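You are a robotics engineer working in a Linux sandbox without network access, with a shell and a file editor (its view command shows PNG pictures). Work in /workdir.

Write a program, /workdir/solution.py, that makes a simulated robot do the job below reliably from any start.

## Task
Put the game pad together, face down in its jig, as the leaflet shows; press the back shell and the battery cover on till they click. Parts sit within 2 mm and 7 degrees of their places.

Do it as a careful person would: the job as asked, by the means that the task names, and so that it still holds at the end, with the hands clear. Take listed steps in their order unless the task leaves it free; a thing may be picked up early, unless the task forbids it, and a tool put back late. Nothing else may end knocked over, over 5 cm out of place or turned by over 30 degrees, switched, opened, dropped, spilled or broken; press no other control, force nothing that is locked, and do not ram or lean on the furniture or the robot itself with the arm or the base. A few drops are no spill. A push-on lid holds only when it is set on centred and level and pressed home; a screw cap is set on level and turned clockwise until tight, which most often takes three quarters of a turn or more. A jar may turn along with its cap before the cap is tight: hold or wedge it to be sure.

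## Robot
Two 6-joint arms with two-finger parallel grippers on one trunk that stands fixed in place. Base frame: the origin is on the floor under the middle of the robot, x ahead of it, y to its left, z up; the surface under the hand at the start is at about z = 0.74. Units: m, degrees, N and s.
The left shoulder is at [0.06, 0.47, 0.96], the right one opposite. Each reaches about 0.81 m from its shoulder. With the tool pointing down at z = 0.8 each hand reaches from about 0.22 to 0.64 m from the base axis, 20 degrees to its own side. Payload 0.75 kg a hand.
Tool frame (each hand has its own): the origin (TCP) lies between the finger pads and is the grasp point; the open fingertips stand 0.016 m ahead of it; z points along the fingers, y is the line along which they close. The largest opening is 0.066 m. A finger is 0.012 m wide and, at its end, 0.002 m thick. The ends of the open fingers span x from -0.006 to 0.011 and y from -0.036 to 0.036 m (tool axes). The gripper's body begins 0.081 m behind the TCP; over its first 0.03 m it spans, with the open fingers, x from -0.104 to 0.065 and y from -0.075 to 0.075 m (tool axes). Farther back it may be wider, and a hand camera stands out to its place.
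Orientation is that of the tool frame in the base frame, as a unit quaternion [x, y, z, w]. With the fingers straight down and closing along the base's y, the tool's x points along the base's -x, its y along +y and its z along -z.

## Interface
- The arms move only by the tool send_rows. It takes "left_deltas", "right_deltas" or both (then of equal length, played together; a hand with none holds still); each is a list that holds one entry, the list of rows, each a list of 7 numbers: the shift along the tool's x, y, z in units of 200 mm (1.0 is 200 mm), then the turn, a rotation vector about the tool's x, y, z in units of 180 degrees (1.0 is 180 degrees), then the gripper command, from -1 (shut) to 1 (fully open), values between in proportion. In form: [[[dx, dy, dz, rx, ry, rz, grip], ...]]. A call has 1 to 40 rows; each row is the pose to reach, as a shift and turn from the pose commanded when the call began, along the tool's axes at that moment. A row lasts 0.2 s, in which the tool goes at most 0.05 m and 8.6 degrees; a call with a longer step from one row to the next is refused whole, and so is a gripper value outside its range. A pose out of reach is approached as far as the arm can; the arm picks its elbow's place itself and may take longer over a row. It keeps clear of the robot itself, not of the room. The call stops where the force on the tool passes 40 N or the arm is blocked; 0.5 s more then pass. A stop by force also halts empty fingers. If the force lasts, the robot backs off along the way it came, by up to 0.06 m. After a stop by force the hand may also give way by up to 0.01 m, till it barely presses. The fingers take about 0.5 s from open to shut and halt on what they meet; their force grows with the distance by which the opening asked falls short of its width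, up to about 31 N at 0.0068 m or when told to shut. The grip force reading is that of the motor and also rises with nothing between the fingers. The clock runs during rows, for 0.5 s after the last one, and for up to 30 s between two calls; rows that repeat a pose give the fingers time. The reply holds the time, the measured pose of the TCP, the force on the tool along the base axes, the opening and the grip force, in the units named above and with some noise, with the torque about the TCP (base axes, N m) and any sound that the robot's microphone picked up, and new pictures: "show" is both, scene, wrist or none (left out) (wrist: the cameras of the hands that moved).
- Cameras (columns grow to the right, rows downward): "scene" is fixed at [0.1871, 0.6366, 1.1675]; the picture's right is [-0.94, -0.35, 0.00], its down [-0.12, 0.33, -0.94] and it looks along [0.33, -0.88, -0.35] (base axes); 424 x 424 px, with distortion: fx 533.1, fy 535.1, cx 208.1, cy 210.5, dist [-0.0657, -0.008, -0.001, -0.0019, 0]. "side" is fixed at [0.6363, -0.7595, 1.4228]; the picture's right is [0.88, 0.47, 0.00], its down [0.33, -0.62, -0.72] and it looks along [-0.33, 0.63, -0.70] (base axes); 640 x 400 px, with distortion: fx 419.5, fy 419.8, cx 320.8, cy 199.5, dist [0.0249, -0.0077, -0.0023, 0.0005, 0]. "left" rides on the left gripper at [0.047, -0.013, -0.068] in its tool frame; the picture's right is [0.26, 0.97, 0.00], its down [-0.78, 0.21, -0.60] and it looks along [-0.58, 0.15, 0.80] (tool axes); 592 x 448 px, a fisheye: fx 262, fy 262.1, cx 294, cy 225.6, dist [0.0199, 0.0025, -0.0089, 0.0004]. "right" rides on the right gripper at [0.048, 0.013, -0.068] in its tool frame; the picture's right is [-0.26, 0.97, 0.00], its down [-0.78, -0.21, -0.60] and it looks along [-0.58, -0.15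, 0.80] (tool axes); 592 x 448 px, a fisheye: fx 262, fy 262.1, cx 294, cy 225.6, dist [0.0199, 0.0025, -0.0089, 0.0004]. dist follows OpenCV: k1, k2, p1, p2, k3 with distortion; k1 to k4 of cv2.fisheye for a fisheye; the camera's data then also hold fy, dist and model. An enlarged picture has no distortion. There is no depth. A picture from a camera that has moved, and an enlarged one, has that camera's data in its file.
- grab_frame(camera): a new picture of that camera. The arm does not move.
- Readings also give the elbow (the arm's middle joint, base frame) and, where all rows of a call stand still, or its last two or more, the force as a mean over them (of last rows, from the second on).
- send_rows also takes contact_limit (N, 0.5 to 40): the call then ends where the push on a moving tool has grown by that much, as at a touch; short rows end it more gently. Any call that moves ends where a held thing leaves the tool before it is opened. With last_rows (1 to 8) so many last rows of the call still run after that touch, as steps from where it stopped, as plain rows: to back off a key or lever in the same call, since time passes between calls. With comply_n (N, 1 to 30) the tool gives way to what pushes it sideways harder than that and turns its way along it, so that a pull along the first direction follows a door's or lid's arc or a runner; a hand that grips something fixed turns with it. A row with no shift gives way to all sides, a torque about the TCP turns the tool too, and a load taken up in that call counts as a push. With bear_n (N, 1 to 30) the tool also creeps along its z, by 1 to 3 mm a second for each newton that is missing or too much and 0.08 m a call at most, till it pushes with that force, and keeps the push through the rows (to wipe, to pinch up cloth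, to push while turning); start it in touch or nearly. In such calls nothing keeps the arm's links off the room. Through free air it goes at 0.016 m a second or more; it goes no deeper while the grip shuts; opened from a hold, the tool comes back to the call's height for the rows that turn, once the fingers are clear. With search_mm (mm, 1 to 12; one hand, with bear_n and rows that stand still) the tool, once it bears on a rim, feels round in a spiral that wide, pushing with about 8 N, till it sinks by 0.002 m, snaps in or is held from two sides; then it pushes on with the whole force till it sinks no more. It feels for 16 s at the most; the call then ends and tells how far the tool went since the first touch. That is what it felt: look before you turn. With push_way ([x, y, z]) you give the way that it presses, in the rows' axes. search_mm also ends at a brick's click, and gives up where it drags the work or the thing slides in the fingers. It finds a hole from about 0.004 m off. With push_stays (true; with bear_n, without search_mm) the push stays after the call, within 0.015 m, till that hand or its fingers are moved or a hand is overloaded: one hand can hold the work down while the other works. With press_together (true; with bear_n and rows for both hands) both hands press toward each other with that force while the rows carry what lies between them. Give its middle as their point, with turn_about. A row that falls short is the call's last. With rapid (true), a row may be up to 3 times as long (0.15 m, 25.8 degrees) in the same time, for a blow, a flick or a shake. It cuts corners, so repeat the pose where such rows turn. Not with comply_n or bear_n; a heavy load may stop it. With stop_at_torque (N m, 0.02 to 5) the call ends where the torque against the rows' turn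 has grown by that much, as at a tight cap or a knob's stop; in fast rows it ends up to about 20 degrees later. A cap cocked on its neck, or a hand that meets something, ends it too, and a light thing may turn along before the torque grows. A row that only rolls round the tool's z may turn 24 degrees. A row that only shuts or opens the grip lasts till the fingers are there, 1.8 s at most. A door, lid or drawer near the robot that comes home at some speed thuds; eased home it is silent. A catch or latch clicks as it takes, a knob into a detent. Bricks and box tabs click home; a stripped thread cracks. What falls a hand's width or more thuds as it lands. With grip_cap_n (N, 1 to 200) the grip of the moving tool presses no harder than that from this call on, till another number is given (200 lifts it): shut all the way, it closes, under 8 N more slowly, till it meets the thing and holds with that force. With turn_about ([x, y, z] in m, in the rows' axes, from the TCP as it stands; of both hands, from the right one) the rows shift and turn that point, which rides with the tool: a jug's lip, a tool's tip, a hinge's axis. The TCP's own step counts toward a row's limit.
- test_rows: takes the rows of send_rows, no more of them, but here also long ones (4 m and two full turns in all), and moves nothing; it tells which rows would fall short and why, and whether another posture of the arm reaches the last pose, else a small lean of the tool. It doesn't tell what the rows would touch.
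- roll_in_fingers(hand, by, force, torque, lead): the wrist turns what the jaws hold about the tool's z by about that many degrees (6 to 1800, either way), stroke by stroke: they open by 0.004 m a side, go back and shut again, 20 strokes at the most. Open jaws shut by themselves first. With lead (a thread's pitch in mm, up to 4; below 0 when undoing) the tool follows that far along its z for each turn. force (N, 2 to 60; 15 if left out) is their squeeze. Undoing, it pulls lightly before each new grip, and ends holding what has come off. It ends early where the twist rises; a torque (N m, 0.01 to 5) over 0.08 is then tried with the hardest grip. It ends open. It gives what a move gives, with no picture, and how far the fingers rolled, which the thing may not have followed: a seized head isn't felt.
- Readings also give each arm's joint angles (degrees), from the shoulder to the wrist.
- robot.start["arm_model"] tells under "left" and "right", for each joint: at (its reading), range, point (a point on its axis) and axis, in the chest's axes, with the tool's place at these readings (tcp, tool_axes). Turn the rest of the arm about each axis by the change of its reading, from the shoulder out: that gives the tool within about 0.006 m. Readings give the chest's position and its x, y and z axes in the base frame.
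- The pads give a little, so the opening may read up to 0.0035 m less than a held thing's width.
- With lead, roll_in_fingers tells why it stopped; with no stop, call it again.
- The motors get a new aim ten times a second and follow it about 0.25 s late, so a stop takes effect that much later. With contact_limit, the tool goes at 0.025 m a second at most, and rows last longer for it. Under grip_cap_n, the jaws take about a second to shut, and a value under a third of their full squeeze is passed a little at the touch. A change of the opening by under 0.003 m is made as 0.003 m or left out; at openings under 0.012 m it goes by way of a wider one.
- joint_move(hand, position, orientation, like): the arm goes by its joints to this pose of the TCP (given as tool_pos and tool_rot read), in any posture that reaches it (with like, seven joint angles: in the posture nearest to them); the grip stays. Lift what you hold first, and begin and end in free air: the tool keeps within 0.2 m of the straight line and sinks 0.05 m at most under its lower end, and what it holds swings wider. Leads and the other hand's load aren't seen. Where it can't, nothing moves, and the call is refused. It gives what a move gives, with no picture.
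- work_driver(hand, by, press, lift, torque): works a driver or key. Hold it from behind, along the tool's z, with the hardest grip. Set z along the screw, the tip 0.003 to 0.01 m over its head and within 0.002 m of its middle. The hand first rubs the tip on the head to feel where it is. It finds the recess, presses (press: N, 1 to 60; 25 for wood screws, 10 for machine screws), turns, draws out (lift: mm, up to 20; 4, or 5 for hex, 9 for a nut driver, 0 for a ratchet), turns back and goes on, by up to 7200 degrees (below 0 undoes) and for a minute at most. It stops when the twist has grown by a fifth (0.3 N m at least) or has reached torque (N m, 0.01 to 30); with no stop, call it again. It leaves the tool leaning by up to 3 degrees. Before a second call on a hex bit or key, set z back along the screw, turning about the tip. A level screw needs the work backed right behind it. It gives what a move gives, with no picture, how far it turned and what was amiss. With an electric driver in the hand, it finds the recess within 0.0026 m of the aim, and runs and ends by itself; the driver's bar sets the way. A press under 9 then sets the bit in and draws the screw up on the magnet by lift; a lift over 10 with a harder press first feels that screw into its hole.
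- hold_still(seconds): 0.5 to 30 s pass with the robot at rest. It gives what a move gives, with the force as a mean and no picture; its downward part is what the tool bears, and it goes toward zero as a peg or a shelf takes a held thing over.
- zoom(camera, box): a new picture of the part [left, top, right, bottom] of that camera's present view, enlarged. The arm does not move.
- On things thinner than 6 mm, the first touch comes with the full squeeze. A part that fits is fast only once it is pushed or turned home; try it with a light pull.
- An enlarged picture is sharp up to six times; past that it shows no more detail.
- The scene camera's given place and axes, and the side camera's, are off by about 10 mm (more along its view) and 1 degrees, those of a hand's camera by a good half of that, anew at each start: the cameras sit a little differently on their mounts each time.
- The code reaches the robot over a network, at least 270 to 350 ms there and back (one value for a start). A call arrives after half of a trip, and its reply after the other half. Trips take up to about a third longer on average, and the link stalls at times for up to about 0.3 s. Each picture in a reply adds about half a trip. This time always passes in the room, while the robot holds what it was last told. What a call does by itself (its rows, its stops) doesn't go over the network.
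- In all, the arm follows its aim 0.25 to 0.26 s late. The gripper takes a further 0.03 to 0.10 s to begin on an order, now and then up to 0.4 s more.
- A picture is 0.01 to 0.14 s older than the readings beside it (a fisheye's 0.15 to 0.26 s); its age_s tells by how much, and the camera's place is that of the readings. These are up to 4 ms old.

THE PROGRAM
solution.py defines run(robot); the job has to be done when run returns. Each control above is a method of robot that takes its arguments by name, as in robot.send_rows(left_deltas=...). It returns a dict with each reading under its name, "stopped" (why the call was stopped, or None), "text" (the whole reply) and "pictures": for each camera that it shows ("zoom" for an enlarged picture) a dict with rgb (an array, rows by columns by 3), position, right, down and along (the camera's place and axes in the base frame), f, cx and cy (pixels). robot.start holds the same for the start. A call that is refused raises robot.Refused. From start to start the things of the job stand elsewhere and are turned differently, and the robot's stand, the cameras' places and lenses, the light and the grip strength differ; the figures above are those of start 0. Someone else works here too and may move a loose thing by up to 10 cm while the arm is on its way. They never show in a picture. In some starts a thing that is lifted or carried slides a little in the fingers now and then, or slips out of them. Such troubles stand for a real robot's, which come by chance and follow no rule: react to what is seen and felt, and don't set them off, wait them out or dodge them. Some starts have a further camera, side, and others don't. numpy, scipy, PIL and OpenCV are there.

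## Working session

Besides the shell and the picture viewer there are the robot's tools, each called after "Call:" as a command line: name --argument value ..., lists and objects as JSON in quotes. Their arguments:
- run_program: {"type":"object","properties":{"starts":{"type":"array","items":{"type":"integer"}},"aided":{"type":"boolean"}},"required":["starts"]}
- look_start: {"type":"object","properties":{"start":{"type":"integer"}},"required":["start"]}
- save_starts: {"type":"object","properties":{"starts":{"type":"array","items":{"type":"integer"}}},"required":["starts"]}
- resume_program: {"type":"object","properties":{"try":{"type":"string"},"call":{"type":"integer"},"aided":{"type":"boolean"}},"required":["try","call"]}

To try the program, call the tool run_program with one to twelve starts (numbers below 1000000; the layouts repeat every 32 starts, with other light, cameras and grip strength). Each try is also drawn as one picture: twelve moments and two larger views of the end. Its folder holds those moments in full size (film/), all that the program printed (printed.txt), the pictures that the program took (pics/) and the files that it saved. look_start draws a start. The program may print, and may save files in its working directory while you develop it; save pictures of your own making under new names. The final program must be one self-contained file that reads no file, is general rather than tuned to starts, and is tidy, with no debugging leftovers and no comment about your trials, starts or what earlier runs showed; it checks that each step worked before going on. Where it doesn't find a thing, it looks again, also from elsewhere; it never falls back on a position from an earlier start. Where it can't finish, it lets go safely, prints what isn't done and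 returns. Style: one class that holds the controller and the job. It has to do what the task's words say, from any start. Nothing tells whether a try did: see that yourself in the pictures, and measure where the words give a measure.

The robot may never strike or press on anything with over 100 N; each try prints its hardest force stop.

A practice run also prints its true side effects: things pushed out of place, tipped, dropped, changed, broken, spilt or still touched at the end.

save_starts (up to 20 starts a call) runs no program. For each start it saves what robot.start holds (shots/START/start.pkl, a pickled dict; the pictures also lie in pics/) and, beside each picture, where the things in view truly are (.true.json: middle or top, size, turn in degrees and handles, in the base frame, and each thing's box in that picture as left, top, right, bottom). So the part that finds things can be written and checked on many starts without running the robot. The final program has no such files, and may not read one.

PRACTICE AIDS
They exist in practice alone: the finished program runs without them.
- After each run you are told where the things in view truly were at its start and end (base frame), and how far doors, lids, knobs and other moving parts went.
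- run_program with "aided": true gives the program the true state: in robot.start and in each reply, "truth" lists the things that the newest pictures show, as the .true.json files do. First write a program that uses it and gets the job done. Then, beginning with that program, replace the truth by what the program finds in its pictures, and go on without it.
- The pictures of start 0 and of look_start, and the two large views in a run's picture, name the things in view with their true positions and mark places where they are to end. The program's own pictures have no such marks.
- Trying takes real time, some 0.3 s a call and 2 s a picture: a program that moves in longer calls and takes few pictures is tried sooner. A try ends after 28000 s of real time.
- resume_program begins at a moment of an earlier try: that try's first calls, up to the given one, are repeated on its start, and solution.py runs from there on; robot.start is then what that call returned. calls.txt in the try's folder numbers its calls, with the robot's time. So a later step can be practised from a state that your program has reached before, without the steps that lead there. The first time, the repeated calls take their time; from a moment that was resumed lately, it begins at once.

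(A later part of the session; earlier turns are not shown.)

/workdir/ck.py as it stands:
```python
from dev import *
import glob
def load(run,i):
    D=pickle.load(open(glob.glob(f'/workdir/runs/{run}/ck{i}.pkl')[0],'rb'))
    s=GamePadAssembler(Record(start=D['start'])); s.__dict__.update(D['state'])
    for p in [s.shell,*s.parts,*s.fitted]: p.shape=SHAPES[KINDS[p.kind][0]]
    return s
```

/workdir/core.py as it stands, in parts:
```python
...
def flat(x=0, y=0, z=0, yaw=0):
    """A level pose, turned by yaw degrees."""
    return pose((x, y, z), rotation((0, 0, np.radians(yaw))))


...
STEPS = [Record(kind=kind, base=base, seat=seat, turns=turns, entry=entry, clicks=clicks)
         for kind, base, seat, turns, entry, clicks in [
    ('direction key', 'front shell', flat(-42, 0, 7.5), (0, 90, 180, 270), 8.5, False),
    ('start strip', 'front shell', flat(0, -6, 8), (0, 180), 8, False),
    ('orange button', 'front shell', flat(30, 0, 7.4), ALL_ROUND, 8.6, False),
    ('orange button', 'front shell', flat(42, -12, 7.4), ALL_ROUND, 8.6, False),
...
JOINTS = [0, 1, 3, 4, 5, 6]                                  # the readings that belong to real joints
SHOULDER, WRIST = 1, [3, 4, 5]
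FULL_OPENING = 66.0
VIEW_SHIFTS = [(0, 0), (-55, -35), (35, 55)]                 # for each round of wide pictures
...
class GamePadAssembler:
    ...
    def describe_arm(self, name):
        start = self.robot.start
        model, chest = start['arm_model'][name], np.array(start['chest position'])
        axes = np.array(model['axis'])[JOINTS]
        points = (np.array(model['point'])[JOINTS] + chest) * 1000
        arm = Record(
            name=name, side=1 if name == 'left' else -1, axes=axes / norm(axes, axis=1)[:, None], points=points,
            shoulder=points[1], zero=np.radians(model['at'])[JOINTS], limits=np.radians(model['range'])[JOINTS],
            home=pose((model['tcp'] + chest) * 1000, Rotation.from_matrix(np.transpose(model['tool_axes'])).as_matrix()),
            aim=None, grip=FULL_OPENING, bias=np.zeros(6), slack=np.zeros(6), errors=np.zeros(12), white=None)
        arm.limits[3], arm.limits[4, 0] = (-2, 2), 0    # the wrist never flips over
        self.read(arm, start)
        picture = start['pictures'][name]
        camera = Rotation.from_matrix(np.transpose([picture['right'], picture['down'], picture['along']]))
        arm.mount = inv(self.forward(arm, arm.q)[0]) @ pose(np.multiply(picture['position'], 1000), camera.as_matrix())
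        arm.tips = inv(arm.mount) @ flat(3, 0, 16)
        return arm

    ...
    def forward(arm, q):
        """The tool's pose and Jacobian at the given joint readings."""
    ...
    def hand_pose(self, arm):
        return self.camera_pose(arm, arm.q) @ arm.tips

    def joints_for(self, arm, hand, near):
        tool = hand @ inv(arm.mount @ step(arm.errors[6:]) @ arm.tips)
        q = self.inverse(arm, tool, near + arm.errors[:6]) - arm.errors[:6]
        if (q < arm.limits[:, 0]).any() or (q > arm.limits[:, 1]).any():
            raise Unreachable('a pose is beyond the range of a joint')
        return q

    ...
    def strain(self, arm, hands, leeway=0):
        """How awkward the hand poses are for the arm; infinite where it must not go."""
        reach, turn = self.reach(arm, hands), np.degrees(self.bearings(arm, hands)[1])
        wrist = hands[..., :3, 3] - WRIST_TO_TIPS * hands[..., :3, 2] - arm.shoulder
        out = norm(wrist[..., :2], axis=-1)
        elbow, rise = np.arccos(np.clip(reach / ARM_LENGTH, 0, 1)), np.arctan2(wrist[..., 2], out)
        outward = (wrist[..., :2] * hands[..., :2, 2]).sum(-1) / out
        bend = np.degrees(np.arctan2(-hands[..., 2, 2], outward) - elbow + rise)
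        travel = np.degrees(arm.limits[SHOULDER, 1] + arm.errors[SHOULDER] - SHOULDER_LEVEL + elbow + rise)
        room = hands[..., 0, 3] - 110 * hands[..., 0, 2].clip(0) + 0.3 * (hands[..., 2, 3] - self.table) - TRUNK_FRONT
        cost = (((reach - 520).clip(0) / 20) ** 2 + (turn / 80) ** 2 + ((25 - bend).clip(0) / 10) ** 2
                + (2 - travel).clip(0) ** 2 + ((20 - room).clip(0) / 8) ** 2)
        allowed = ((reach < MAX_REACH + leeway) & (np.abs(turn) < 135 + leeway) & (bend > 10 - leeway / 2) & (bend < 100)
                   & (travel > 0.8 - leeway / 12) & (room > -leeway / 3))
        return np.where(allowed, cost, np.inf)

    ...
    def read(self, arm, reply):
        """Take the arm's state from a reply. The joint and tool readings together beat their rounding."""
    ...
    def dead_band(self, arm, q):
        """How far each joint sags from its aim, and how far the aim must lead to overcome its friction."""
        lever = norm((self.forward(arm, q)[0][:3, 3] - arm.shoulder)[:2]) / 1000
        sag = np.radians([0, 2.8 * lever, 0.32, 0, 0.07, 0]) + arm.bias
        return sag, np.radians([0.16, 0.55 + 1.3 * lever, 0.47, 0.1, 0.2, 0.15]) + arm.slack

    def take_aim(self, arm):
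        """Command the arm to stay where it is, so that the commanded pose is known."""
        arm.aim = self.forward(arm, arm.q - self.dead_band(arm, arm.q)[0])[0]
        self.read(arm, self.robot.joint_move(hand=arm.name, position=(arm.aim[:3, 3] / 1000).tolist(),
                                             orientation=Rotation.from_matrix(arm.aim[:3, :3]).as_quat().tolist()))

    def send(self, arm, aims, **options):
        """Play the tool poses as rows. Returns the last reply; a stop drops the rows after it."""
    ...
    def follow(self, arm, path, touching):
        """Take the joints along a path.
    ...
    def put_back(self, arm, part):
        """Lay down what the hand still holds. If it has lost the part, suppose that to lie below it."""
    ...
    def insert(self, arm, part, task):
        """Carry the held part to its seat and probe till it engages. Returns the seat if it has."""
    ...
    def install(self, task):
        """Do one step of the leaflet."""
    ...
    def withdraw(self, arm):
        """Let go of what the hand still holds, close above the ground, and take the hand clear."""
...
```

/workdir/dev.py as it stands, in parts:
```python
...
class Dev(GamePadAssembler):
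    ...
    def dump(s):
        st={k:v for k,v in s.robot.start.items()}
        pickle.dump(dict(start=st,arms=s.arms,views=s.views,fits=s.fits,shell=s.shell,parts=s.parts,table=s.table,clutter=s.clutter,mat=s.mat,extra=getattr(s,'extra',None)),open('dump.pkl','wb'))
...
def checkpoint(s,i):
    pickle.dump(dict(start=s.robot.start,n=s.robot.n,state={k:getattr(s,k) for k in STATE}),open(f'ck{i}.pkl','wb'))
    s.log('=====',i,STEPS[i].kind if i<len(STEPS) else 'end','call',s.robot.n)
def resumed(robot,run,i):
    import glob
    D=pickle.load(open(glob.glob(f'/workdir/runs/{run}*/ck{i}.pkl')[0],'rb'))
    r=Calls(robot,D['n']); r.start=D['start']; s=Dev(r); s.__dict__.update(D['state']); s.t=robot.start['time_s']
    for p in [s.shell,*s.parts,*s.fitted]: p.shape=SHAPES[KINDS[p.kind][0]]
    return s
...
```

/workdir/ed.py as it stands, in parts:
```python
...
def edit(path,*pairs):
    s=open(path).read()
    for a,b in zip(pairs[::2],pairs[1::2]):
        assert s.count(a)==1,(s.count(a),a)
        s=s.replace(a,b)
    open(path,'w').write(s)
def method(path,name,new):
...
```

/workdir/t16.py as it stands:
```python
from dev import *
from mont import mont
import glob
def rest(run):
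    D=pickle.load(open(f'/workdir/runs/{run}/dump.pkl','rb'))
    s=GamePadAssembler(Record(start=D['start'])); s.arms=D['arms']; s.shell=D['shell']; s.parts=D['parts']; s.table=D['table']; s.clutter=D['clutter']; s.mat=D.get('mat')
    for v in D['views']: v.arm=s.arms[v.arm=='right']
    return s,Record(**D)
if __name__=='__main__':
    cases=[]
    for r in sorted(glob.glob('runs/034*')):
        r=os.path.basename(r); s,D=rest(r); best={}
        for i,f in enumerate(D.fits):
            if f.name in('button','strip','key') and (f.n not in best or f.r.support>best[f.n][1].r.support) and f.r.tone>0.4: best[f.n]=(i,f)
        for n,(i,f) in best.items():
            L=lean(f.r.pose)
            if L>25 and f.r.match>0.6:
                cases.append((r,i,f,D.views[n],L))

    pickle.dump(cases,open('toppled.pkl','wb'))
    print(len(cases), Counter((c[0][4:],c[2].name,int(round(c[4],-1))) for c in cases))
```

```bash
cd /workdir && sed -n 1210,1570p core.py
```

```text
    def easiest_hand(self, point, tilt, arms):
        """The arm and hand pose that reach a point most easily, with about that tilt."""
        options = [(arm, downward(point, heading, leaning), ((leaning - tilt) / 15) ** 2 + (arm is not self.busy))
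                   for arm in arms for heading in range(-90, 91, 15) for leaning in range(0, 45, 5)]
        return min(options, key=lambda option: self.strain(*option[:2]) + option[2])[:2]

    def resting_place(self, ground, shape, place):
        """The pose in which a shape would lie on the ground under a level place: on the lowest plane that clears it."""
        points = apply(place, np.mgrid[-0.5:0.5:15j, -0.5:0.5:9j, 0:1].reshape(3, -1).T * shape.size)
        offsets = np.c_[points[:, :2] - place[:2, 3], np.ones(len(points))]
        rise_x, rise_y, height = linprog((0, 0, 1), -offsets, -self.map_value(ground, points), bounds=(None, None)).x
        slope = rotation(np.arctan([rise_y, -rise_x, 0]).clip(-0.5, 0.5))
        return pose((*place[:2, 3], self.table + height), slope @ place[:3, :3])

    def search_pose(self, view, part):
        """Fit a part that may have fallen and may lie in any way near its supposed place."""
        shape, points, ground = part.shape, surface(part.shape, part.pose), self.ground_map(part)
        middle = flat(*(points.min(0) + points.max(0))[:2] / 2, 0, np.degrees(np.arctan2(*part.pose[1::-1, 0])))
        uneven = ground[self.footprint(apply(part.pose, self.corners(shape, 8)))].max() > 2
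        doubt, results = spread(4, 4, 4, 10, 12) if uneven else spread(4, 4, 1, 1.5, 12), []
        ring = DIAMOND * (0.25 + shape.size[1] / 45)
        farther = [*ring @ [(1, 1), (-1, 1)], *2 * ring] if part.colour == self.shell.colour else []
        for shift in [(0, 0), *ring, *farther]:
            place = self.resting_place(ground, shape, middle @ flat(*shift))
            results += [self.sight(view, part, place @ flat(yaw=yaw) @ posture, carry_spread(doubt, posture))
                        for posture in postures(shape)[:3 if part.kind in TOPPLING else 1]
                        for yaw in range(0, 360, 30 if shape.size[0] < 20 and 45 < lean(posture) < 135 else 90)]
            best = max(results, key=lambda result: (result.good, result.fair, result.support))
            if best.good or not uneven or max(result.tone for result in results) < 0.3:
                break
        return best

    def look_closely(self, arm, hand, part):
        """Fit a part to a picture that is taken from above that hand pose."""
        self.clear_way(arm)
        arm.grip = FULL_OPENING
        lift = self.needed_lift(self.ground_map(part), hand, FULL_OPENING, FULL_OPENING) + 15
        self.travel(arm, flat(z=max(lift, 35 + part.shape.size[0] / 4)) @ hand)
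        view = self.close_up(arm, part, 12 + part.shape.size[1] / 3)
        turns = {'rubber': (0, 90), 'board': (0, 180)}.get(part.kind, (0,))
        result = self.sight(view, part, part.pose, spread(4, 4, 1, 0.4, 45 if part.kind == 'direction key' else 6), turns)
        if not result.good or result.match < 0.95:
            other = self.search_pose(view, part)
            if (other.good, other.fair, other.support) > (result.good, result.fair, 1.1 * result.support + 4):
                result = other
        return self.cover_side(view, part, result) if part.kind == 'cover' else result

    def cover_side(self, view, part, result):
        """Tell which way up the cover lies: with its open side up, it shows many more edges."""
        if not result.fair or TOPPLED < lean(result.pose) < 180 - TOPPLED:
            return result
        flipped = self.sight(view, part, result.pose @ postures(part.shape)[-1], spread(1.5, 1.5, 1, 0.4, 2))
        closed, opened = sorted((result, flipped), key=lambda side: lean(side.pose))
        return opened if opened.good and opened.support > 1.28 * closed.support or not closed.fair else closed

    def examine(self, part, task, visits):
        """Go to a part that was seen from afar and find its exact pose. Returns whether it is there.

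        A doubtful match calls for a look from another side. Each further look asks a little less,
        except where the part lies on a shell of its own colour.
        """
        plan = self.plan(part, task) if lean(part.pose) < TOPPLED and not visits else None
        arm, hand = (plan.arm, part.pose @ plan.grip.approach) if plan else self.easiest_hand(part.pose[:3, 3], 10, self.arms)
        for looks in (visits, visits + 1):
            if not np.isfinite(self.strain(arm, hand, LEEWAY)):
                break
            result = self.look_closely(arm, hand, part)
            taken = any(other.colour == part.colour and norm((other.pose - result.pose)[:3, 3]) < 5
                        for other in [self.shell, *self.fitted])
            if taken or not result.fair or surface(part.shape, result.pose)[:, 2].min() < self.table - 4:
                break
            part.pose = result.pose
            on_shell = part.colour == self.shell.colour and part.pose[2, 3] > self.table + 25
            if result.match > max(GOOD_MATCH - 0.04 * looks * (not on_shell), FAIR_MATCH + 0.09 * (not part.plausible)):
                return True
            arm, hand = self.easiest_hand(part.pose[:3, 3], 30 if lean(hand) > 160 else 0, self.arms)
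        return False

    def candidates(self, kind):
        """Where a part of that kind may lie, the likeliest first. It looks round ever more widely."""
        known = [part for part in self.parts if part.kind == kind]
        yield from known[:1]
        yield from self.unknown_parts([self.look_down(self.busy)], [kind])[:2]
        for shift in VIEW_SHIFTS:
            for arm in sorted(self.arms, key=lambda arm: arm is not self.busy):
                self.clear_way(arm)
                yield from self.unknown_parts(self.overviews(arm, shift), [kind])[:3]
            yield from known[1:]
            known = []

    def locate(self, task):
        """Find a loose part for the step, and put it first among the known ones."""
        tried = []
        for part in self.candidates(task.kind):
            self.forget(part)
            visits = sum(norm(part.pose[:2, 3] - place) < 10 for place in tried)
            tried.append(part.pose[:2, 3])
            with suppress(Unreachable):
                if visits < 3 and self.examine(part, task, visits):
                    self.parts = [part] + [other for other in self.parts if not self.overlap(part, other)]
                    return part
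        raise RuntimeError(f'no {task.kind} is to be found')

    def forget(self, part):
        self.parts = [other for other in self.parts if other is not part]

    def look_down(self, arm):
        """Rise from where the hand is and take a wide picture."""
        arm.grip = FULL_OPENING
        self.travel(arm, self.easiest_hand((*self.hand_pose(arm)[:2, 3], self.table + 130), 5, [arm])[1], 130)
        return self.photograph(arm)

    # ------------------------------------------------------------------------ handling

    def clear_way(self, arm):
        self.busy = arm
        for other in self.arms:
            if other is not arm and other.side * self.hand_pose(other)[1, 3] < 300:
                self.park(other)

    def align(self, arm, goal, points, across, upright):
        """Nudge the hand until the points that ride with it are where the goal pose has them."""
        carried = apply(inv(goal), points)
        for attempt in range(8):
            errors = apply(self.hand_pose(arm), carried) - points
            slack = 1 + attempt / 7
            if abs(errors[:, 2].mean()) > upright * slack:
                self.creep(arm, goal, points.mean(0), [SHOULDER, *WRIST], touching=attempt > 2)
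            elif norm(errors[:, :2], axis=1).max() > across * slack:
                self.creep(arm, goal, points.mean(0), WRIST)
            else:
                break

    def pick_up(self, part, plan):
        """Grip the part and lift it. Returns whether it is in the hand."""
        arm, grip = plan.arm, plan.grip
        self.clear_way(arm)
        arm.grip = min(grip.span + PICK_GAP, FULL_OPENING)
        goal = part.pose @ grip.approach
        self.travel(arm, flat(z=surface(part.shape, part.pose)[:, 2].max() + 4 - lowest_tip(goal)) @ goal)
        result = self.sight(self.close_up(arm, part, 6), part, part.pose, spread(1.5, 1.5, 1, 0.4, 1.5 + 2 * (part.kind == 'direction key')))
        if not result.fair:
            return False
        part.pose = result.pose
        goal = part.pose @ grip.approach
        self.move(arm, goal, pace=4)
        self.align(arm, goal, goal[None, :3, 3], 1.0, 0.9)
        if grip.level == 0:
            self.creep(arm, flat(z=-1.5) @ goal, goal[:3, 3] - (0, 0, 1.5), [SHOULDER, *WRIST], touching=True)
        arm.held, arm.width = inv(self.hand_pose(arm)) @ goal @ inv(grip.hand), grip.width
        arm.held[1, 3] = inv(grip.hand)[1, 3]
        self.set_grip(arm, 0, grip_cap_n=grip.force)
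        self.clicked = False
        self.move(arm, flat(z=15) @ self.hand_pose(arm), pace=6)
        return self.sight_held(arm, part) is not None

    def carry(self, arm, part, goal):
        """Take the held part to a hand pose, low over what lies between, so that it would not fall far."""
        here = self.hand_pose(arm)
        hands = np.array([here, *self.line(arm, here, goal, 22)])
        ground = cv2.dilate(self.ground_map(part).clip(6).astype(np.float32), disc(20))
        grid = np.mgrid[-0.5:0.5:7j, -0.5:0.5:3j, 0:1:2j].reshape(3, -1).T * part.shape.size
        lifts = self.needed_lift(ground, hands, arm.width, arm.width, apply(arm.held, grid))
        heights = np.minimum(hands[:, 2, 3] + lifts + 12, self.table + CROSSING)
        hands[:, 2, 3] = ndimage.uniform_filter1d(ndimage.maximum_filter1d(heights, 3), 3)
        try:
            self.move(arm, *hands, goal)
        except Unreachable:
            self.travel(arm, goal)

    def release(self, arm):
        arm.grip = min(arm.width + RELEASE_GAP, FULL_OPENING)
        self.send(arm, [arm.aim] * 3)
        self.move(arm, flat(z=22) @ self.hand_pose(arm), pace=6)

    def laying_pose(self, arm, part, place):
        """The hand pose that lays the held part there, pivoted only as far as the arm and the table require."""
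        pivots = np.arange(-40, 45, 10)
        hands = np.array([place @ inv(arm.held) @ step((0, 0, 0, 0, angle, 0)) for angle in np.radians(pivots)])
        hands[:, 2, 3] += [self.table - surface(part.shape, hand @ arm.held)[:, 2].min() for hand in hands]
        lifts = self.needed_lift(self.height_map(part, 0), hands, arm.width, arm.width).clip(0)
        best = np.argmin(self.strain(arm, hands, LEEWAY).clip(0, 250) / 10 + lifts + np.abs(pivots) / 2)
        return flat(z=lifts[best]) @ hands[best]

    def lay_down(self, arm, part, place):
        """Lay the held part on the table, unless it is lost on the way."""
        self.carry(arm, part, flat(z=8) @ self.laying_pose(arm, part, place))
        if self.sight_held(arm, part) is None and arm.opening < 6:
            return
        self.move(arm, flat(z=-0.5) @ self.laying_pose(arm, part, place), pace=3, touching=True)
        part.pose = place
        self.release(arm)

    def put_back(self, arm, part):
        """Lay down what the hand still holds. If it has lost the part, suppose that to lie below it."""
        if arm.grip > 0:
            return
        self.send(arm, [arm.aim] * 4)
        if arm.opening > 6:
            places = self.spare_places(part)
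            hands = places @ inv(arm.held)
            costs = (self.strain(arm, hands, LEEWAY - 2) + self.crowding(part, hands, arm.width, RELEASE_GAP, 20)
                     + norm(places[:, :3, 3] - part.pose[:3, 3], axis=1) / 100)
            self.lay_down(arm, part, places[costs.argmin()])
        if arm.grip == 0:
            part.pose[2, 3] = self.table + np.median(self.ground_map(part)[self.footprint(surface(part.shape, part.pose))])

    def insert(self, arm, part, task):
        """Carry the held part to its seat and probe till it engages. Returns the seat if it has."""
        ends = np.array([(side * 0.4 * part.shape.size[0], 0, 0) for side in (1, -1)])
        seat, drift = None, np.zeros(2)
        for attempt in range(10):
            if seat is None:
                seat = self.best_seat(arm, part, task)
                if seat is None:
                    return None
                self.carry(arm, part, flat(z=task.entry + 7) @ self.base_of(task).pose @ seat @ inv(arm.held))
            view = self.sight_held(arm, part, 20)
            if view is None:
                return None
            target = self.sight_base(view, task) @ seat
            goal = target @ inv(arm.held)
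            lift = max(0, self.needed_lift(self.height_map(part, 0), goal, arm.width, min(arm.width + RELEASE_GAP, FULL_OPENING)))
            if lift > task.entry - 2 or not np.isfinite(self.strain(arm, goal, LEEWAY)):
                seat = None
                continue
            mouth, probe = flat(z=task.entry + 2), flat(z=max(lift, task.entry - 3))
            if norm(difference(self.hand_pose(arm), goal)[3:]) > np.radians(1.5):
                self.move(arm, flat(z=task.entry + 5) @ goal, pace=5)
            self.align(arm, mouth @ goal, apply(mouth @ target, ends), 0.55, 1.0)
            self.creep(arm, probe @ goal, (probe @ target)[:3, 3], [SHOULDER, *WRIST], True, min(2.5 * attempt, 4), drift)
            *aside, height = (self.hand_pose(arm) @ arm.held - target)[:3, 3]
            drift = np.clip(drift + np.multiply(aside, 0.7 if attempt else 1.3), -4, 4)
            if height < task.entry - 1.2:
                if height > lift + 1.5:
                    self.move(arm, flat(z=lift + 0.3) @ goal, pace=2, touching=True)
                self.sight_held(arm, part)
                if apply(inv(target) @ part.pose, ends)[:, 2].max() < task.entry - 1:
                    return seat
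            self.move(arm, flat(z=task.entry + 6) @ goal, pace=5)

    def press(self, spot, force=None):
        """Press down on a spot with shut fingers: with that force, or else lightly. Returns the arm.

        The shoulder is the softest joint, so the force is upright when the aim swings round the shoulder.
        """
        arm, hand = self.easiest_hand(spot, 0, self.arms)
        hand = hand @ flat(-3 * min(1, (180 - lean(hand)) / 10))
        hand = flat(z=spot[2] - lowest_tip(hand)) @ hand
        self.clear_way(arm)
        arm.grip = 0
        self.travel(arm, flat(z=8) @ hand)
        over = flat(z=2.5) @ hand
        self.align(arm, over, over[None, :3, 3], 1.2, 1.2)
        if force:
            outward = (spot - arm.shoulder) / norm(spot - arm.shoulder)
            way = outward * outward[2] - (0, 0, 1)
            self.send(arm, [arm.aim] * 16, bear_n=force, push_way=(way / norm(way) @ arm.aim[:3, :3]).tolist())
            self.take_aim(arm)
        else:
            self.creep(arm, flat(z=-3) @ hand, hand[:3, 3] - (0, 0, 3), [SHOULDER, *WRIST], touching=True)
        self.move(arm, flat(z=12) @ self.hand_pose(arm), pace=10, touching=True)
        arm.grip = FULL_OPENING
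        self.move(arm, flat(z=25) @ hand)
        return arm

    def seating(self, arm, part, task, seat):
        """Look at a part that was let go. Returns its pose relative to the seat, or None if it is not there."""
        view = self.close_up(arm, part, 20)
        target = self.sight_base(view, task) @ seat
        result, other = (self.sight(view, part, guess, spread(0.7, 0.7, 0.8, 2, 1.5)) for guess in (target, part.pose))
        if (other.good, other.support) > (result.good, result.support + 4):
            result = other
        offset = inv(target) @ result.pose
        if result.fair and norm(offset[:2, 3]) < 2.5:
            part.pose = result.pose
            return offset

    def settle(self, arm, part, task, seat):
        """Check that the part that was let go lies in its seat, and press it home. Returns whether it is in."""
        spots = np.array(PRESS_SPOTS[KINDS[part.kind][0]], float)
        for attempt in range(6):
            offset = self.seating(arm, part, task, seat)
            if offset is None or not task.clicks and norm(offset[:2, 3]) > 1.5 and lean(offset) > 6 and attempt:
                return False
            rises = (apply(offset, spots) - spots)[:, 2]
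            latched = self.clicked or not task.clicks
            if latched and rises.max() < 1.3 + 0.3 * attempt and lean(offset) < 5 + 0.7 * attempt:
                return True
            spot = spots[0 if not latched and rises.max() < rises[0] + 1 else rises.argmax()]
            arm = self.press(apply(part.pose, spot), None if latched else min(22 + 3 * attempt, 30))
        return False

    def bring(self, part, task):
        """Take the part one stage toward its seat. Returns the seat if the part was let go in it."""
        plan = self.plan(part, task)
        if plan is None:
            self.forget(part)
            return None
        with suppress(Unreachable, self.robot.Refused):
            if self.pick_up(part, plan):
                if plan.spare is not None:
                    self.lay_down(plan.arm, part, plan.spare)
                elif (seat := self.insert(plan.arm, part, task)) is not None:
                    self.release(plan.arm)
                    return seat
        self.put_back(plan.arm, part)

    def taken_seat(self, part, task):
        """The seat in which the part lies already, or None."""
        for seat in self.seats(task):
            offset = difference(self.base_of(task).pose @ seat, part.pose)
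            if norm(offset[:2]) < 2 and offset[2] < task.entry - 1 and norm(offset[3:]) < np.radians(9):
                return seat

    def install(self, task):
        """Do one step of the leaflet."""
        seat = None
        for _ in range(12):
            with suppress(Unreachable, self.robot.Refused):
                part = self.locate(task)
                seat = self.taken_seat(part, task) if seat is None else None
                if seat is None:
                    seat = self.bring(part, task)
                if seat is not None and self.settle(self.busy, part, task, seat):
                    self.forget(part)
                    part.pose = self.base_of(task).pose @ seat
                    self.fitted.append(part)
                    return
        raise RuntimeError(f'the {task.kind} cannot be brought into its place')

    def withdraw(self, arm):
        """Let go of what the hand still holds, close above the ground, and take the hand clear."""
        with suppress(Unreachable, self.robot.Refused):
            if arm.grip == 0 and arm.opening > 6:
                hand = self.hand_pose(arm)
                lift = self.needed_lift(self.ground_map(None), hand, arm.width, arm.width)
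                self.move(arm, flat(z=min(0, lift + 10)) @ hand, pace=6, touching=True)
                self.release(arm)
        with suppress(Unreachable, self.robot.Refused):
            arm.grip = FULL_OPENING
            self.park(arm)

    def assemble(self):
        """Do the whole job, or as much of it as can be done."""
        try:
            self.prepare()
            for task in STEPS:
                self.install(task)
            print('The game pad is assembled.')
        except (RuntimeError, self.robot.Refused) as trouble:
            print(f'Stopped, as {trouble}. Not fitted:', ', '.join(task.kind for task in STEPS[len(self.fitted):]))
        for arm in self.arms:
            self.withdraw(arm)


def run(robot):
    GamePadAssembler(robot).assemble()
```

```bash
cd /workdir && cat t50.py dev.py plain.py mix.py ed.py sm.sh lc.sh
```

```text
from t16 import *
from ck import load
for r,place in (('045_start209',flat(310,100,739.6,105)),('045_start207',flat(350,40,741.1,-75))):
    S,D=rest(r); s=load(r,10); arm=s.arms[1]; v=D.views[-2]; arm.q=v.q
    part=[p for p in s.parts if p.kind=='battery'][0]; arm.held=S.arms[1].held; arm.width=S.arms[1].width
    def follow(arm,path,t):
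        P=np.degrees(path); i=P[:,4].argmin(); print(r,len(P),'min q4',P[i].round(1)); print(P[max(0,i-4):i+5,3:].round(1).tolist()); print('end',P[-1].round())
    s.follow=follow
    s.carry(arm,part,flat(z=8)@s.laying_pose(arm,part,place))
import sys,pickle,time,os
sys.path.insert(0,'/workdir')
from core import *
import core
np.set_printoptions(linewidth=200,suppress=True,precision=2)
def overlay(s,view,shape,placed,obstacles,txt=''):
    im=(255*(view.rgb/255.)**.75).astype(np.uint8).copy()
    P,uv,n,ty=s.visible_edges(view,shape,placed,obstacles)
    for u in uv: cv2.circle(im,tuple((u*16).astype(int).tolist()),12,(255,0,0),-1,cv2.LINE_AA,4)
    cv2.putText(im,txt,(4,585),0,.55,(255,0,255),2)
    return im
class Dev(GamePadAssembler):
    def __init__(s,robot):
        s.out=open('log.txt','w'); s.nfit=0; s.fits=[]; s.t=0; os.makedirs('f',exist_ok=True); s.views=[]; s.npic=0
        super().__init__(robot)
    def log(s,*a): print(f'{s.t:6.1f}',*a,file=s.out,flush=True)
    def read(s,arm,reply): s.t=reply['time_s']; s.reply=reply; s.short=reply['text'] if 'out of reach' in reply.get('text','') else getattr(s,'short',''); super().read(arm,reply)
    def photograph(s,arm,points=None):
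        v=super().photograph(arm,points); v.n=s.npic; s.npic+=1
        s.views.append(Record(arm=arm.name,q=v.q,opening=v.opening,lens=v.lens,n=v.n)); return v
    def send(s,arm,aims,**o):
        try: r=super().send(arm,aims,**o)
        except Unreachable: s.log('TEXT short',[l for l in s.short.split('\n') if 'out of reach' in l]); raise
        if r['stopped']: s.log('STOP',r['stopped'])
        if 'bear_n' in o: s.log('BEAR',o['bear_n'],r[arm.name+'_ft_force'],r.get(arm.name+'_mean force'),s.hand_pose(arm)[:3,3],'aim',arm.aim[:3,3]-s.forward(arm,arm.q)[0][:3,3])
        snd=[l for l in r['text'].split('\n') if not l.startswith(('left','right','chest','time_s','stops so far')) and l.strip()]
        if snd: s.log('TEXT',snd)
        return r
    def move(s,arm,*w,**k):
        r=super().move(arm,*w,**k); h=s.hand_pose(arm); d=difference(w[-1],h)
        s.log('  mv',arm.name[0],w[-1][:3,3].round(0),'err',h[:3,3]-w[-1][:3,3],np.degrees(d[3:]),'F',r[arm.name+'_ft_force'],'rch',int(s.reach(arm,h)))
        return r
    def fit(s,view,shape,colour,guess,cov,obstacles=(),turns=(0,)):
        r=super().fit(view,shape,colour,guess,cov,obstacles,turns); d=difference(guess,r.pose)
        name=([k for k,v in SHAPES.items() if v is shape]+['fingers'])[0]
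        s.log(f'fit{s.nfit} v{view.n}',name,f'm{r.match:.2f} t{r.tone:.2f}','d',d[:3],np.degrees(d[3:]))
        cv2.imwrite(f'f/{s.nfit:03d}.jpg',overlay(s,view,shape,r.pose,obstacles,f'{s.nfit} {name} m{r.match:.2f} t{r.tone:.2f}')[...,::-1])
        s.fits.append(Record(n=view.n,name=name,colour=colour,guess=guess,cov=cov,obstacles=obstacles,turns=turns,r=r,camera=s.camera_pose(view.arm,view.q))); s.nfit+=1
        return r
    def solve_calibration(s):
        super().solve_calibration()
        res=np.array([difference(s.shell.pose,s.camera_pose(a,q)@x) for a,q,x in s.sightings]); res[:,3:]*=57.3
        s.log('cal',s.shell.pose[:3,3],'rms',np.sqrt((res**2).mean(0)))
    def dump(s):
        st={k:v for k,v in s.robot.start.items()}
        pickle.dump(dict(start=st,arms=s.arms,views=s.views,fits=s.fits,shell=s.shell,parts=s.parts,table=s.table,clutter=s.clutter,mat=s.mat,extra=getattr(s,'extra',None)),open('dump.pkl','wb'))
def restore(run):
    import glob
    D=pickle.load(open(glob.glob(f'/workdir/runs/{run}*/dump.pkl')[0],'rb'))
    s=GamePadAssembler(Record(start=D['start'])); s.arms=D['arms']; s.shell=D['shell']; s.parts=D['parts']; s.table=D['table']; s.clutter=D['clutter']; s.mat=D.get('mat')
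    for v in D['views']: v.arm=s.arms[v.arm=='right']; v.rgb=v.lens['rgb'].astype(np.float32)
    return s,Record(**D)
def fmt(p):
    return f'[{p[0,3]:.1f} {p[1,3]:.1f} {p[2,3]:.1f} y{np.degrees(np.arctan2(p[1,0],p[0,0])):.1f} t{np.degrees(np.arccos(min(1,p[2,2]))):.1f}]'
def _plan(s,part,task):
    t=time.time(); p=GamePadAssembler.plan(s,part,task)
    if p is None: s.log('PLAN none',part.kind,fmt(part.pose)); return p
    h=p.grip.hand
    s.log('PLAN',part.kind,fmt(part.pose),p.arm.name,f'c{p.cost:.1f} w{p.grip.width} l{p.grip.level} tilt{180-lean(h):.0f} off',h[:2,3].round(0),'spare '+fmt(p.spare) if p.spare is not None else ''); return p
Dev.plan=_plan
def _wrap(name,show):
    def f(s,*a,**k):
        r=getattr(GamePadAssembler,name)(s,*a,**k); s.log(name.upper(),*show(s,r,*a)); return r
    setattr(Dev,name,f)
DEG=np.array([1,1,1,57.3,57.3,57.3])
def _held(s,arm,part,margin=5):
    h0=arm.held; r=GamePadAssembler.sight_held(s,arm,part,margin)
    s.log('HELD',r is not None,round(arm.opening,1),'chg',difference(np.eye(4),arm.held@inv(h0))*DEG,fmt(inv(s.shell.pose)@part.pose)); return r
Dev.sight_held=_held
def _creep(s,arm,goal,point,joints,touching=False,stir=0,drift=(0,0)):
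    r=GamePadAssembler.creep(s,arm,goal,point,joints,touching,stir,drift); h=s.hand_pose(arm)
    s.log('PROBE' if touching else '  cr',len(joints),apply(h@inv(goal),point)-point,np.degrees(difference(goal,h)[3:]),f'stir{stir} {np.array(drift)}' if stir else ''); return r
Dev.creep=_creep
_wrap('seating',lambda s,r,*a:(False,) if r is None else (True,difference(np.eye(4),r)*DEG))
_wrap('set_grip',lambda s,r,arm,o:(o,'->',arm.opening,s.reply[arm.name+'_grip_force']))
_wrap('insert',lambda s,r,*a:(r is not None,))
_wrap('best_seat',lambda s,r,*a:(None if r is None else fmt(r),))
_wrap('pick_up',lambda s,r,*a:(r,))
_wrap('examine',lambda s,r,p,*t:(r,fmt(p.pose)))
_wrap('search_pose',lambda s,r,*a:(r.good,fmt(r.pose),round(r.match,2),round(r.support)))
_wrap('unknown_parts',lambda s,r,*a:[p.kind[:8]+str(p.pose[:3,3].round().astype(int))+f'{p.doubt:.1f}' for p in r if p.doubt<3 or len(a[1])==1])
_wrap('lay_down',lambda s,r,*a:())
_wrap('press',lambda s,r,*a:(r.name,a[1]))
class Calls:
    def __init__(s,robot,n=0): s.r=robot; s.n=n; s.start=robot.start; s.Refused=robot.Refused
    def __getattr__(s,k):
        f=getattr(s.r,k)
        def g(**a): s.n+=1; return f(**a)
        return g
STATE=['arms','table','shell','parts','fitted','sightings','clutter','mat','busy']
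def checkpoint(s,i):
    pickle.dump(dict(start=s.robot.start,n=s.robot.n,state={k:getattr(s,k) for k in STATE}),open(f'ck{i}.pkl','wb'))
    s.log('=====',i,STEPS[i].kind if i<len(STEPS) else 'end','call',s.robot.n)
def resumed(robot,run,i):
    import glob
    D=pickle.load(open(glob.glob(f'/workdir/runs/{run}*/ck{i}.pkl')[0],'rb'))
    r=Calls(robot,D['n']); r.start=D['start']; s=Dev(r); s.__dict__.update(D['state']); s.t=robot.start['time_s']
    for p in [s.shell,*s.parts,*s.fitted]: p.shape=SHAPES[KINDS[p.kind][0]]
    return s
def full(robot,run=None,first=0,last=12):
    s=resumed(robot,run,first) if run else Dev(Calls(robot))
    try:
        if not run:
            s.prepare()
            if LEAF: leaflet(s)
        for i in range(first,last):
            checkpoint(s,i); s.install(STEPS[i])
        checkpoint(s,last)
        print('done',s.t)
    except RuntimeError as e: print('FAILED',e,s.t)
    else:
        for a in s.arms: s.withdraw(a)
    finally: s.dump()

LEAF=False
def leaflet(s):
    arm=s.arms[1]; c=s.shell.pose[:3,3]
    s.travel(arm,downward(c+(30,-20,190),0,45),130)
    P=c+np.array([(x,y,z) for y in (-220,180) for x,z in ((185,0),(300,230))])
    v=s.photograph(arm,P); cv2.imwrite('leaf.jpg',v.lens['rgb'][...,::-1])
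    P=c+np.array([(x,y,z) for y in (-220,-20) for x,z in ((185,0),(250,130))])
    v=s.photograph(arm,P); cv2.imwrite('leaf2.jpg',v.lens['rgb'][...,::-1])
    P=c+np.array([(x,y,z) for y in (-20,180) for x,z in ((185,0),(250,130))])
    v=s.photograph(arm,P); cv2.imwrite('leaf3.jpg',v.lens['rgb'][...,::-1])

def sabotage(plan):
    """plan: {step index: (share of the way, tilt change, height)}; drops the part once on its way to the seat."""
    done=set()
    def insert(s,arm,part,task):
        i=len(s.fitted)
        if i in plan and i not in done:
            done.add(i); where,tilt,height=plan[i]
            h=s.hand_pose(arm); seat=s.best_seat(arm,part,task)
            g=s.base_of(task).pose@seat@inv(arm.held)
            if where is not None: h=g.copy(); h[:2,3]=apply(s.shell.pose,np.array([*where,0.]))[:2]
            h[2,3]=s.table+height
            if tilt is not None:
                az,turn=s.bearings(arm,h); h=downward(h[:3,3],np.degrees(az+turn),tilt)
            s.travel(arm,h); arm.grip=min(66,arm.width+12); s.send(arm,[arm.aim]*4); s.set_grip(arm,0); s.log('TEXT dropped',part.kind)
            part.pose=s.hand_pose(arm)@arm.held; part.pose=flat(*part.pose[:3,3],np.degrees(np.arctan2(*part.pose[1::-1,0])))
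            return None
        r=GamePadAssembler.insert(s,arm,part,task); s.log('INSERT',r is not None); return r
    Dev.insert=insert

def slip(plan):
    """plan: {step: (share of the carry, extra opening)}; lets the part go while it is carried to the seat."""
    done=set()
    def insert(s,arm,part,task):
        i=len(s.fitted)
        if i in plan and i not in done:
            share,extra=plan[i]; seat=s.best_seat(arm,part,task)
            if seat is None: return None
            done.add(i)
            goal=flat(z=task.entry+7)@s.base_of(task).pose@seat@inv(arm.held)
            move=s.move
            def partial(arm,*w,**k):
                s.move=move; n=max(1,int(round((len(w)-3)*share))); move(arm,*w[:n])
                arm.grip=min(66,arm.width+extra); move(arm,*w[n:n+4],pace=10); s.set_grip(arm,0); s.log('TEXT dropped',part.kind,fmt(inv(s.shell.pose)@s.hand_pose(arm)@arm.held))
            s.move=partial; s.carry(arm,part,goal); del s.move
            part.pose=s.hand_pose(arm)@arm.held
            return None
        r=GamePadAssembler.insert(s,arm,part,task); s.log('INSERT',r is not None); return r
    Dev.insert=insert

def force_stretch():
    """first plan of each step: a stretched fetch, at the steepest lean or the longest reach"""
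    done=set(); plain=Dev.plan; lay=Dev.lay_down
    def plan(s,part,task):
        i=len(s.fitted)
        if i in done or i in (3,4,5,7) or lean(part.pose)>TOPPLED: return plain(s,part,task)
        G=GamePadAssembler.grips(part,True)
        far=[g for g in G if 588<min(s.reach(a,part.pose@g.approach) for a in s.arms)<595]
        skew=lambda g:abs((np.degrees(np.arctan2(g.approach[0,1],g.approach[1,1]))+45)%90-45)
        for sub in (far,[g for g in G if lean(g.hand)<141 and skew(g)>(15 if (i+s.nfit)%2 else 5)] if i not in (0,2) else []):
            if not sub: continue
            s.grips=lambda *a:sub; p=s.plan_upright(part,task,True); del s.grips
            if p:
                s.log('PLAN',part.kind,fmt(part.pose),p.arm.name,f'STRETCH skew{skew(p.grip):.0f} c{p.cost:.1f} w{p.grip.width} l{p.grip.level} tilt{180-lean(p.grip.hand):.0f} rch{s.reach(p.arm,part.pose@p.grip.hand):.0f} off',p.grip.hand[:2,3].round(0),'spare '+fmt(p.spare)); return p
        return plain(s,part,task)
    def lay_down(s,*a): done.add(len(s.fitted)); return lay(s,*a)
    Dev.plan=plan; Dev.lay_down=lay_down
import sys
sys.path.insert(0,'/workdir')
from dev import *
def run(robot):
    full(robot)
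import sys
sys.path.insert(0,'/workdir')
from dev import *
def run(robot):
    k=int(abs(robot.start['left_tool_pos'][1])*10000+abs(robot.start['right_tool_pos'][0])*10000)
    rng=np.random.default_rng(k+1)
    if k%2:
        print('stretch'); force_stretch()
    else:
        plan={}
        for i in rng.choice([0,1,2,3,4,5],3,replace=False).tolist()+rng.choice([6,7,8,10],1).tolist()+[11]:
            plan[i]=(rng.uniform(0.2,0.9),rng.uniform(2,12))
        print({i:np.round(v,2).tolist() for i,v in sorted(plan.items())})
        slip(plan)
    full(robot)
import sys
def edit(path,*pairs):
    s=open(path).read()
    for a,b in zip(pairs[::2],pairs[1::2]):
        assert s.count(a)==1,(s.count(a),a)
        s=s.replace(a,b)
    open(path,'w').write(s)
def method(path,name,new):
    import re
    s=open(path).read()
    m=re.search(r'(    @staticmethod\n)?    def '+name+r'\(.*?(?=\n\n    (def |@|# --)|\n\n\n|\Z)',s,re.S)
    assert m,name
    s=s[:m.start()]+new.strip('\n')+s[m.end():]
    s=s.replace('\n\n\n\n    ','\n\n    ')
    open(path,'w').write(s.rstrip('\n')+'\n')
for r in runs/$1*; do echo -n "#### $r $(tail -1 $r/printed.txt | cut -c1-100)"; sed -n '/=====/,$p' $r/log.txt | grep -v "stops so far: ., the hardest at .. N'.$" | grep -E "=====|False|TEXT|PRESS|SEARCH_POSE|spare|none|None|SEATING|PROBE" | awk '/=====/{printf " |%s ",substr($4,1,4);r=0;next} /PROBE.*stir/{printf "s";next} /PROBE/{printf "p";next} /heard: snap/{printf "*";next} /PRESS/{printf ($4=="None"?"t":"P");next} /spare/{if(!r)printf "R";r=1;next} /SEATING True/{printf ".";next} {printf " <%s>",substr($0,1,70)}' | tr -s ' '; echo; done
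# lc.sh RUN STEP : recovery log of one step
sed -n "/===== $2 /,/===== $(($2+1)) /p" runs/$1/log.txt | grep -E "TEXT|PLAN|EXAMINE|SEARCH|UNKNOWN|PICK_UP|INSERT|LAY_DOWN|PRESS|SEATING|HELD False" | grep -v "stops so far" | sed -E 's/(orange|cream) b(utton)?//g; s/direction key|directio|start strip|start st|back shell|cover|rubber//g; s/ off \[[^]]*\]//; s/chg \[[^]]*\]//; s/SEARCH_POSE/SP/; s/UNKNOWN_PARTS/UP/; s/EXAMINE/EX/; s/False/F/; s/True/T/; s/([0-9][0-9]|t[0-9]|y-?[0-9]|\[-?[0-9]| -?[1-9])\.[0-9]+/\1/g' | awk '{t=$1;$1=""} {printf "%s;",substr($0,1,95)}' | tr -s ' ' | sed -E 's/( UP;)+/ UP;/g' | cut -c1-${3:-1100}; echo
```

```bash
cd /workdir && python - <<'EOF'
from ed import *
edit('core.py',
"""        arm.limits[3], arm.limits[4, 0] = (-2, 2), 0    # the wrist never flips over
""",
"""        arm.limits[3], arm.limits[BEND, 0] = (-2, 2), np.radians(6)    # a straight wrist may flip over
""",
"SHOULDER, WRIST = 1, [3, 4, 5]\n","SHOULDER, BEND, WRIST = 1, 4, [3, 4, 5]\n",
"""        if (q < arm.limits[:, 0]).any() or (q > arm.limits[:, 1]).any():
""",
"""        if (q < np.minimum(arm.limits[:, 0], arm.q - 0.01)).any() or (q > np.maximum(arm.limits[:, 1], arm.q + 0.01)).any():
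""",
"""        bend = np.degrees(np.arctan2(-hands[..., 2, 2], outward) - elbow + rise)
""",
"""        bend = np.degrees(np.arctan2(-hands[..., 2, 2], outward) - elbow + rise - arm.errors[BEND])
""",
"(bend > 10 - leeway / 2)","(bend > 10 - leeway / 4)",
'''    def take_aim(self, arm):
        """Command the arm to stay where it is, so that the commanded pose is known."""
        arm.aim = self.forward(arm, arm.q - self.dead_band(arm, arm.q)[0])[0]
        self.read(arm, self.robot.joint_move(hand=arm.name, position=(arm.aim[:3, 3] / 1000).tolist(),
                                             orientation=Rotation.from_matrix(arm.aim[:3, :3]).as_quat().tolist()))
''',
'''    def take_aim(self, arm, **options):
        """Command the tool to stay where it is, so that the commanded pose is known."""
        arm.aim = self.forward(arm, arm.q - self.dead_band(arm, arm.q)[0])[0]
        position, orientation = arm.aim[:3, 3] / 1000, Rotation.from_matrix(arm.aim[:3, :3]).as_quat()
        self.read(arm, self.robot.joint_move(hand=arm.name, position=position.tolist(), orientation=orientation.tolist(), **options))

    def unflip(self, arm):
        """Bring a wrist that has flipped over back to its usual posture, well above the table."""
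        self.send(arm, [flat(z=100) @ arm.aim])
        angles = np.zeros(7)
        angles[JOINTS] = np.degrees(arm.q * (1, 1, 1, 1, -1, 1) - np.pi * np.sign(arm.q) * (0, 0, 0, 1, 0, 1))
        self.take_aim(arm, like=angles.tolist())
''',
'''        here = self.hand_pose(arm)
        if norm((goal - here)[:2, 3]) < 15''',
'''        if arm.q[BEND] < 0:
            self.unflip(arm)
        here = self.hand_pose(arm)
        if norm((goal - here)[:2, 3]) < 15''')
EOF
sed -i 's/s.carry(arm,part,flat(z=8)@s.laying_pose(arm,part,place))/arm.limits[4,0]=np.radians(6); s.carry(arm,part,flat(z=8)@s.laying_pose(arm,part,place))/' t50.py
python t50.py; tail -3 runs/045_start209/calls.txt | cut -c1-200; tail -3 runs/045_start207/calls.txt | cut -c1-200; python - <<'EOF'
import sys; sys.path.insert(0,'/workdir')
from t16 import *
S,D=rest('045_start209'); print(np.degrees(S.arms[1].limits).round(), np.degrees(S.arms[1].q).round(), S.arms[1].grip, S.arms[1].opening)
EOF
```

```text
045_start209 49 min q4 [ 57.   26.7 109.  -20.4   7.2  31. ]
[[-52.8, 10.5, 71.4], [-46.0, 8.9, 61.9], [-37.5, 8.3, 51.6], [-28.9, 7.8, 41.3], [-20.4, 7.2, 31.0], [-10.7, 7.5, 19.6], [-1.1, 7.8, 8.3], [8.6, 8.1, -3.1], [17.5, 9.5, -14.3]]
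end [ 58.  52.  71.  46.  35. -70.]
045_start207 40 min q4 [ 67.6  36.1  85.4 -32.1  37.7  61.9]
[[-13.1, 42.9, 31.6], [-17.6, 40.9, 39.1], [-22.0, 38.9, 46.5], [-27.1, 38.3, 54.2], [-32.1, 37.7, 61.9], [-36.4, 38.3, 68.4], [-40.6, 38.9, 74.9], [-46.4, 41.1, 83.8], [-49.4, 43.0, 88.7]]
end [ 73.  49.  80. -55.  40.  97.]
372 923.7 s send_rows
373 924.1 s zoom
374 926.6 s send_rows
398 1035.9 s send_rows
399 1036.3 s zoom
400 1038.3 s send_rows
[[-175.  175.]
 [-104.   70.]
 [   2.  178.]
 [-115.  115.]
 [   0.  126.]
 [-175.  175.]] [  58.   52.   71. -134.  -36.  109.] 66.0 24.299999999999997
```

```bash
cd /workdir && cat > solution.py <<'EOF'
import sys
sys.path.insert(0,'/workdir')
from dev import *
def run(robot):
    s=resumed(robot,'045_start209',10)
    D=pickle.load(open('/workdir/runs/045_start209/dump.pkl','rb'))
    s.arms=D['arms']; s.busy=s.arms[1]
    for a in s.arms:
        a.limits[4,0]=np.radians(6); s.read(a,robot.start)
    arm=s.arms[1]; arm.grip=0
    print(np.degrees(arm.q).round(),s.hand_pose(arm)[:3,3])
    s.take_aim(arm); print(np.degrees(arm.q).round(),s.hand_pose(arm)[:3,3])
    s.unflip(arm); print(np.degrees(arm.q).round(),s.hand_pose(arm)[:3,3],arm.opening, s.reply['text'][:300])
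    part=[p for p in s.parts if p.kind=='battery'][0]; part.pose=s.hand_pose(arm)@arm.held
    s.put_back(arm,part)
    for i in (10,11): checkpoint(s,i); s.install(STEPS[i])
    for a in s.arms: s.withdraw(a)
    print('done')
EOF
```

```text
(no output)
```

Call:
resume_program --try "045_start209" --call 374

```text
start 209: the program crashed; ended at 930 s after 3 calls; force stops 0; side effects: pad battery is still touched; picture: runs/046_start209/film.png
truly, at the start (base frame, m): orange pad button middle [0.394, -0.102, 0.746], turned 15.0 degrees; cream pad button middle [0.32, -0.33, 0.746], turned 176.0 degrees; cream pad button middle [0.305, 0.008, 0.746], turned 162.0 degrees; orange pad button middle [0.445, -0.2, 0.746], turned -72.0 degrees; direction key middle [0.452, 0.312, 0.746], turned 111.0 degrees; start key strip middle [0.383, 0.179, 0.745], turned 40.0 degrees; contact rubber middle [0.51, 0.166, 0.756], turned -98.0 degrees; contact rubber middle [0.5, 0.09, 0.756], turned -98.0 degrees; pad circuit board middle [0.566, 0.12, 0.758], turned -98.0 degrees; battery pack middle [0.442, -0.329, 0.744], turned -38.0 degrees; back shell middle [0.54, -0.26, 0.749], turned -85.0 degrees; battery cover middle [0.336, -0.196, 0.746], turned 178.0 degrees; swab tube middle [0.455, -0.431, 0.783], turned -85.0 degrees; alcohol bottle middle [0.375, -0.432, 0.783], turned -80.0 degrees; polish bottle middle [0.3, -0.432, 0.776], turned -95.0 degrees; contact spray can middle [0.535, -0.43, 0.792], turned -105.0 degrees
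truly, at the end (base frame, m): orange pad button middle [0.475, -0.08, 0.753], turned -12.0 degrees; cream pad button middle [0.487, -0.092, 0.753], turned -69.0 degrees; cream pad button middle [0.475, -0.104, 0.753], turned 179.0 degrees; orange pad button middle [0.463, -0.092, 0.753], turned -72.0 degrees; direction key middle [0.475, -0.008, 0.753], turned 0.0 degrees; start key strip middle [0.469, -0.05, 0.753], turned -91.0 degrees; contact rubber middle [0.476, -0.092, 0.761], turned -90.0 degrees; contact rubber middle [0.475, -0.008, 0.761], turned 180.0 degrees; pad circuit board middle [0.474, -0.05, 0.766], turned -90.0 degrees; battery pack middle [0.315, 0.118, 0.838], turned 100.0 degrees; back shell middle [0.475, -0.05, 0.768], turned -90.0 degrees; battery cover middle [0.336, -0.196, 0.746], turned 178.0 degrees; yellow lead middle [0.372, 0.431, 0.743]; front shell middle [0.475, -0.05, 0.759], turned -90.0 degrees; ribbed rest middle [0.536, 0.124, 0.747], turned -98.0 degrees; yellow plug middle [0.484, 0.397, 0.746], turned -90.0 degrees
[  58.   52.   71. -134.  -36.  109.] [315.17  99.04 756.61]
[  58.   52.   71. -134.  -36.  109.] [315.27  99.18 756.91]
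Traceback (most recent call last):
  File "solution.py", line 13, in run
    s.unflip(arm); print(np.degrees(arm.q).round(),s.hand_pose(arm)[:3,3],arm.opening, s.reply['text'][:300])
    ~~~~~~~~^^^^^
  File "/workdir/core.py", line 406, in unflip
    self.take_aim(arm, like=angles.tolist())
    ~~~~~~~~~~~~~^^^^^^^^^^^^^^^^^^^^^^^^^^^
  File "/workdir/core.py", line 399, in take_aim
    self.read(arm, self.robot.joint_move(hand=arm.name, position=position.tolist(), orientation=orientation.tolist(), **options))
                   ~~~~~~~~~~~~~~~~~~~~~^^^^^^^^^^^^^^^^^^^^^^^^^^^^^^^^^^^^^^^^^^^^^^^^^^^^^^^^^^^^^^^^^^^^^^^^^^^^^^^^^^^^^^^^
  File "/workdir/dev.py", line 88, in g
    def g(**a): s.n+=1; return f(**a)
                               ~^^^^^
Refused: it found no way there; nothing moved
```

```bash
cd /workdir && python - <<'EOF'
from ed import *
method('core.py','take_aim','''
    def take_aim(self, arm):
        """Command the arm to stay where it is, so that the commanded pose is known."""
        arm.aim = self.forward(arm, arm.q - self.dead_band(arm, arm.q)[0])[0]
        self.read(arm, self.robot.joint_move(hand=arm.name, position=(arm.aim[:3, 3] / 1000).tolist(),
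                                             orientation=Rotation.from_matrix(arm.aim[:3, :3]).as_quat().tolist()))
''')
method('core.py','unflip','''
    def unflip(self, arm):
        """Bring a wrist that has flipped over back to its usual posture, well above the table."""
        self.send(arm, [flat(z=100) @ arm.aim])
        usual = arm.q * (1, 1, 1, 1, -1, 1) - np.pi * np.sign(arm.q) * (0, 0, 0, 1, 0, 1)
        self.follow(arm, list(np.linspace(arm.q, usual, 24)), touching=True)
''')
EOF
sed -n 388,410p core.py
```

```text
    def dead_band(self, arm, q):
        """How far each joint sags from its aim, and how far the aim must lead to overcome its friction."""
        lever = norm((self.forward(arm, q)[0][:3, 3] - arm.shoulder)[:2]) / 1000
        sag = np.radians([0, 2.8 * lever, 0.32, 0, 0.07, 0]) + arm.bias
        return sag, np.radians([0.16, 0.55 + 1.3 * lever, 0.47, 0.1, 0.2, 0.15]) + arm.slack

    def take_aim(self, arm):
        """Command the arm to stay where it is, so that the commanded pose is known."""
        arm.aim = self.forward(arm, arm.q - self.dead_band(arm, arm.q)[0])[0]
        self.read(arm, self.robot.joint_move(hand=arm.name, position=(arm.aim[:3, 3] / 1000).tolist(),
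                                             orientation=Rotation.from_matrix(arm.aim[:3, :3]).as_quat().tolist()))

    def unflip(self, arm):
        """Bring a wrist that has flipped over back to its usual posture, well above the table."""
        self.send(arm, [flat(z=100) @ arm.aim])
        usual = arm.q * (1, 1, 1, 1, -1, 1) - np.pi * np.sign(arm.q) * (0, 0, 0, 1, 0, 1)
        self.follow(arm, list(np.linspace(arm.q, usual, 24)), touching=True)

    def send(self, arm, aims, **options):
        """Play the tool poses as rows. Returns the last reply; a stop drops the rows after it."""
        rows = []
        for aim in aims:
```

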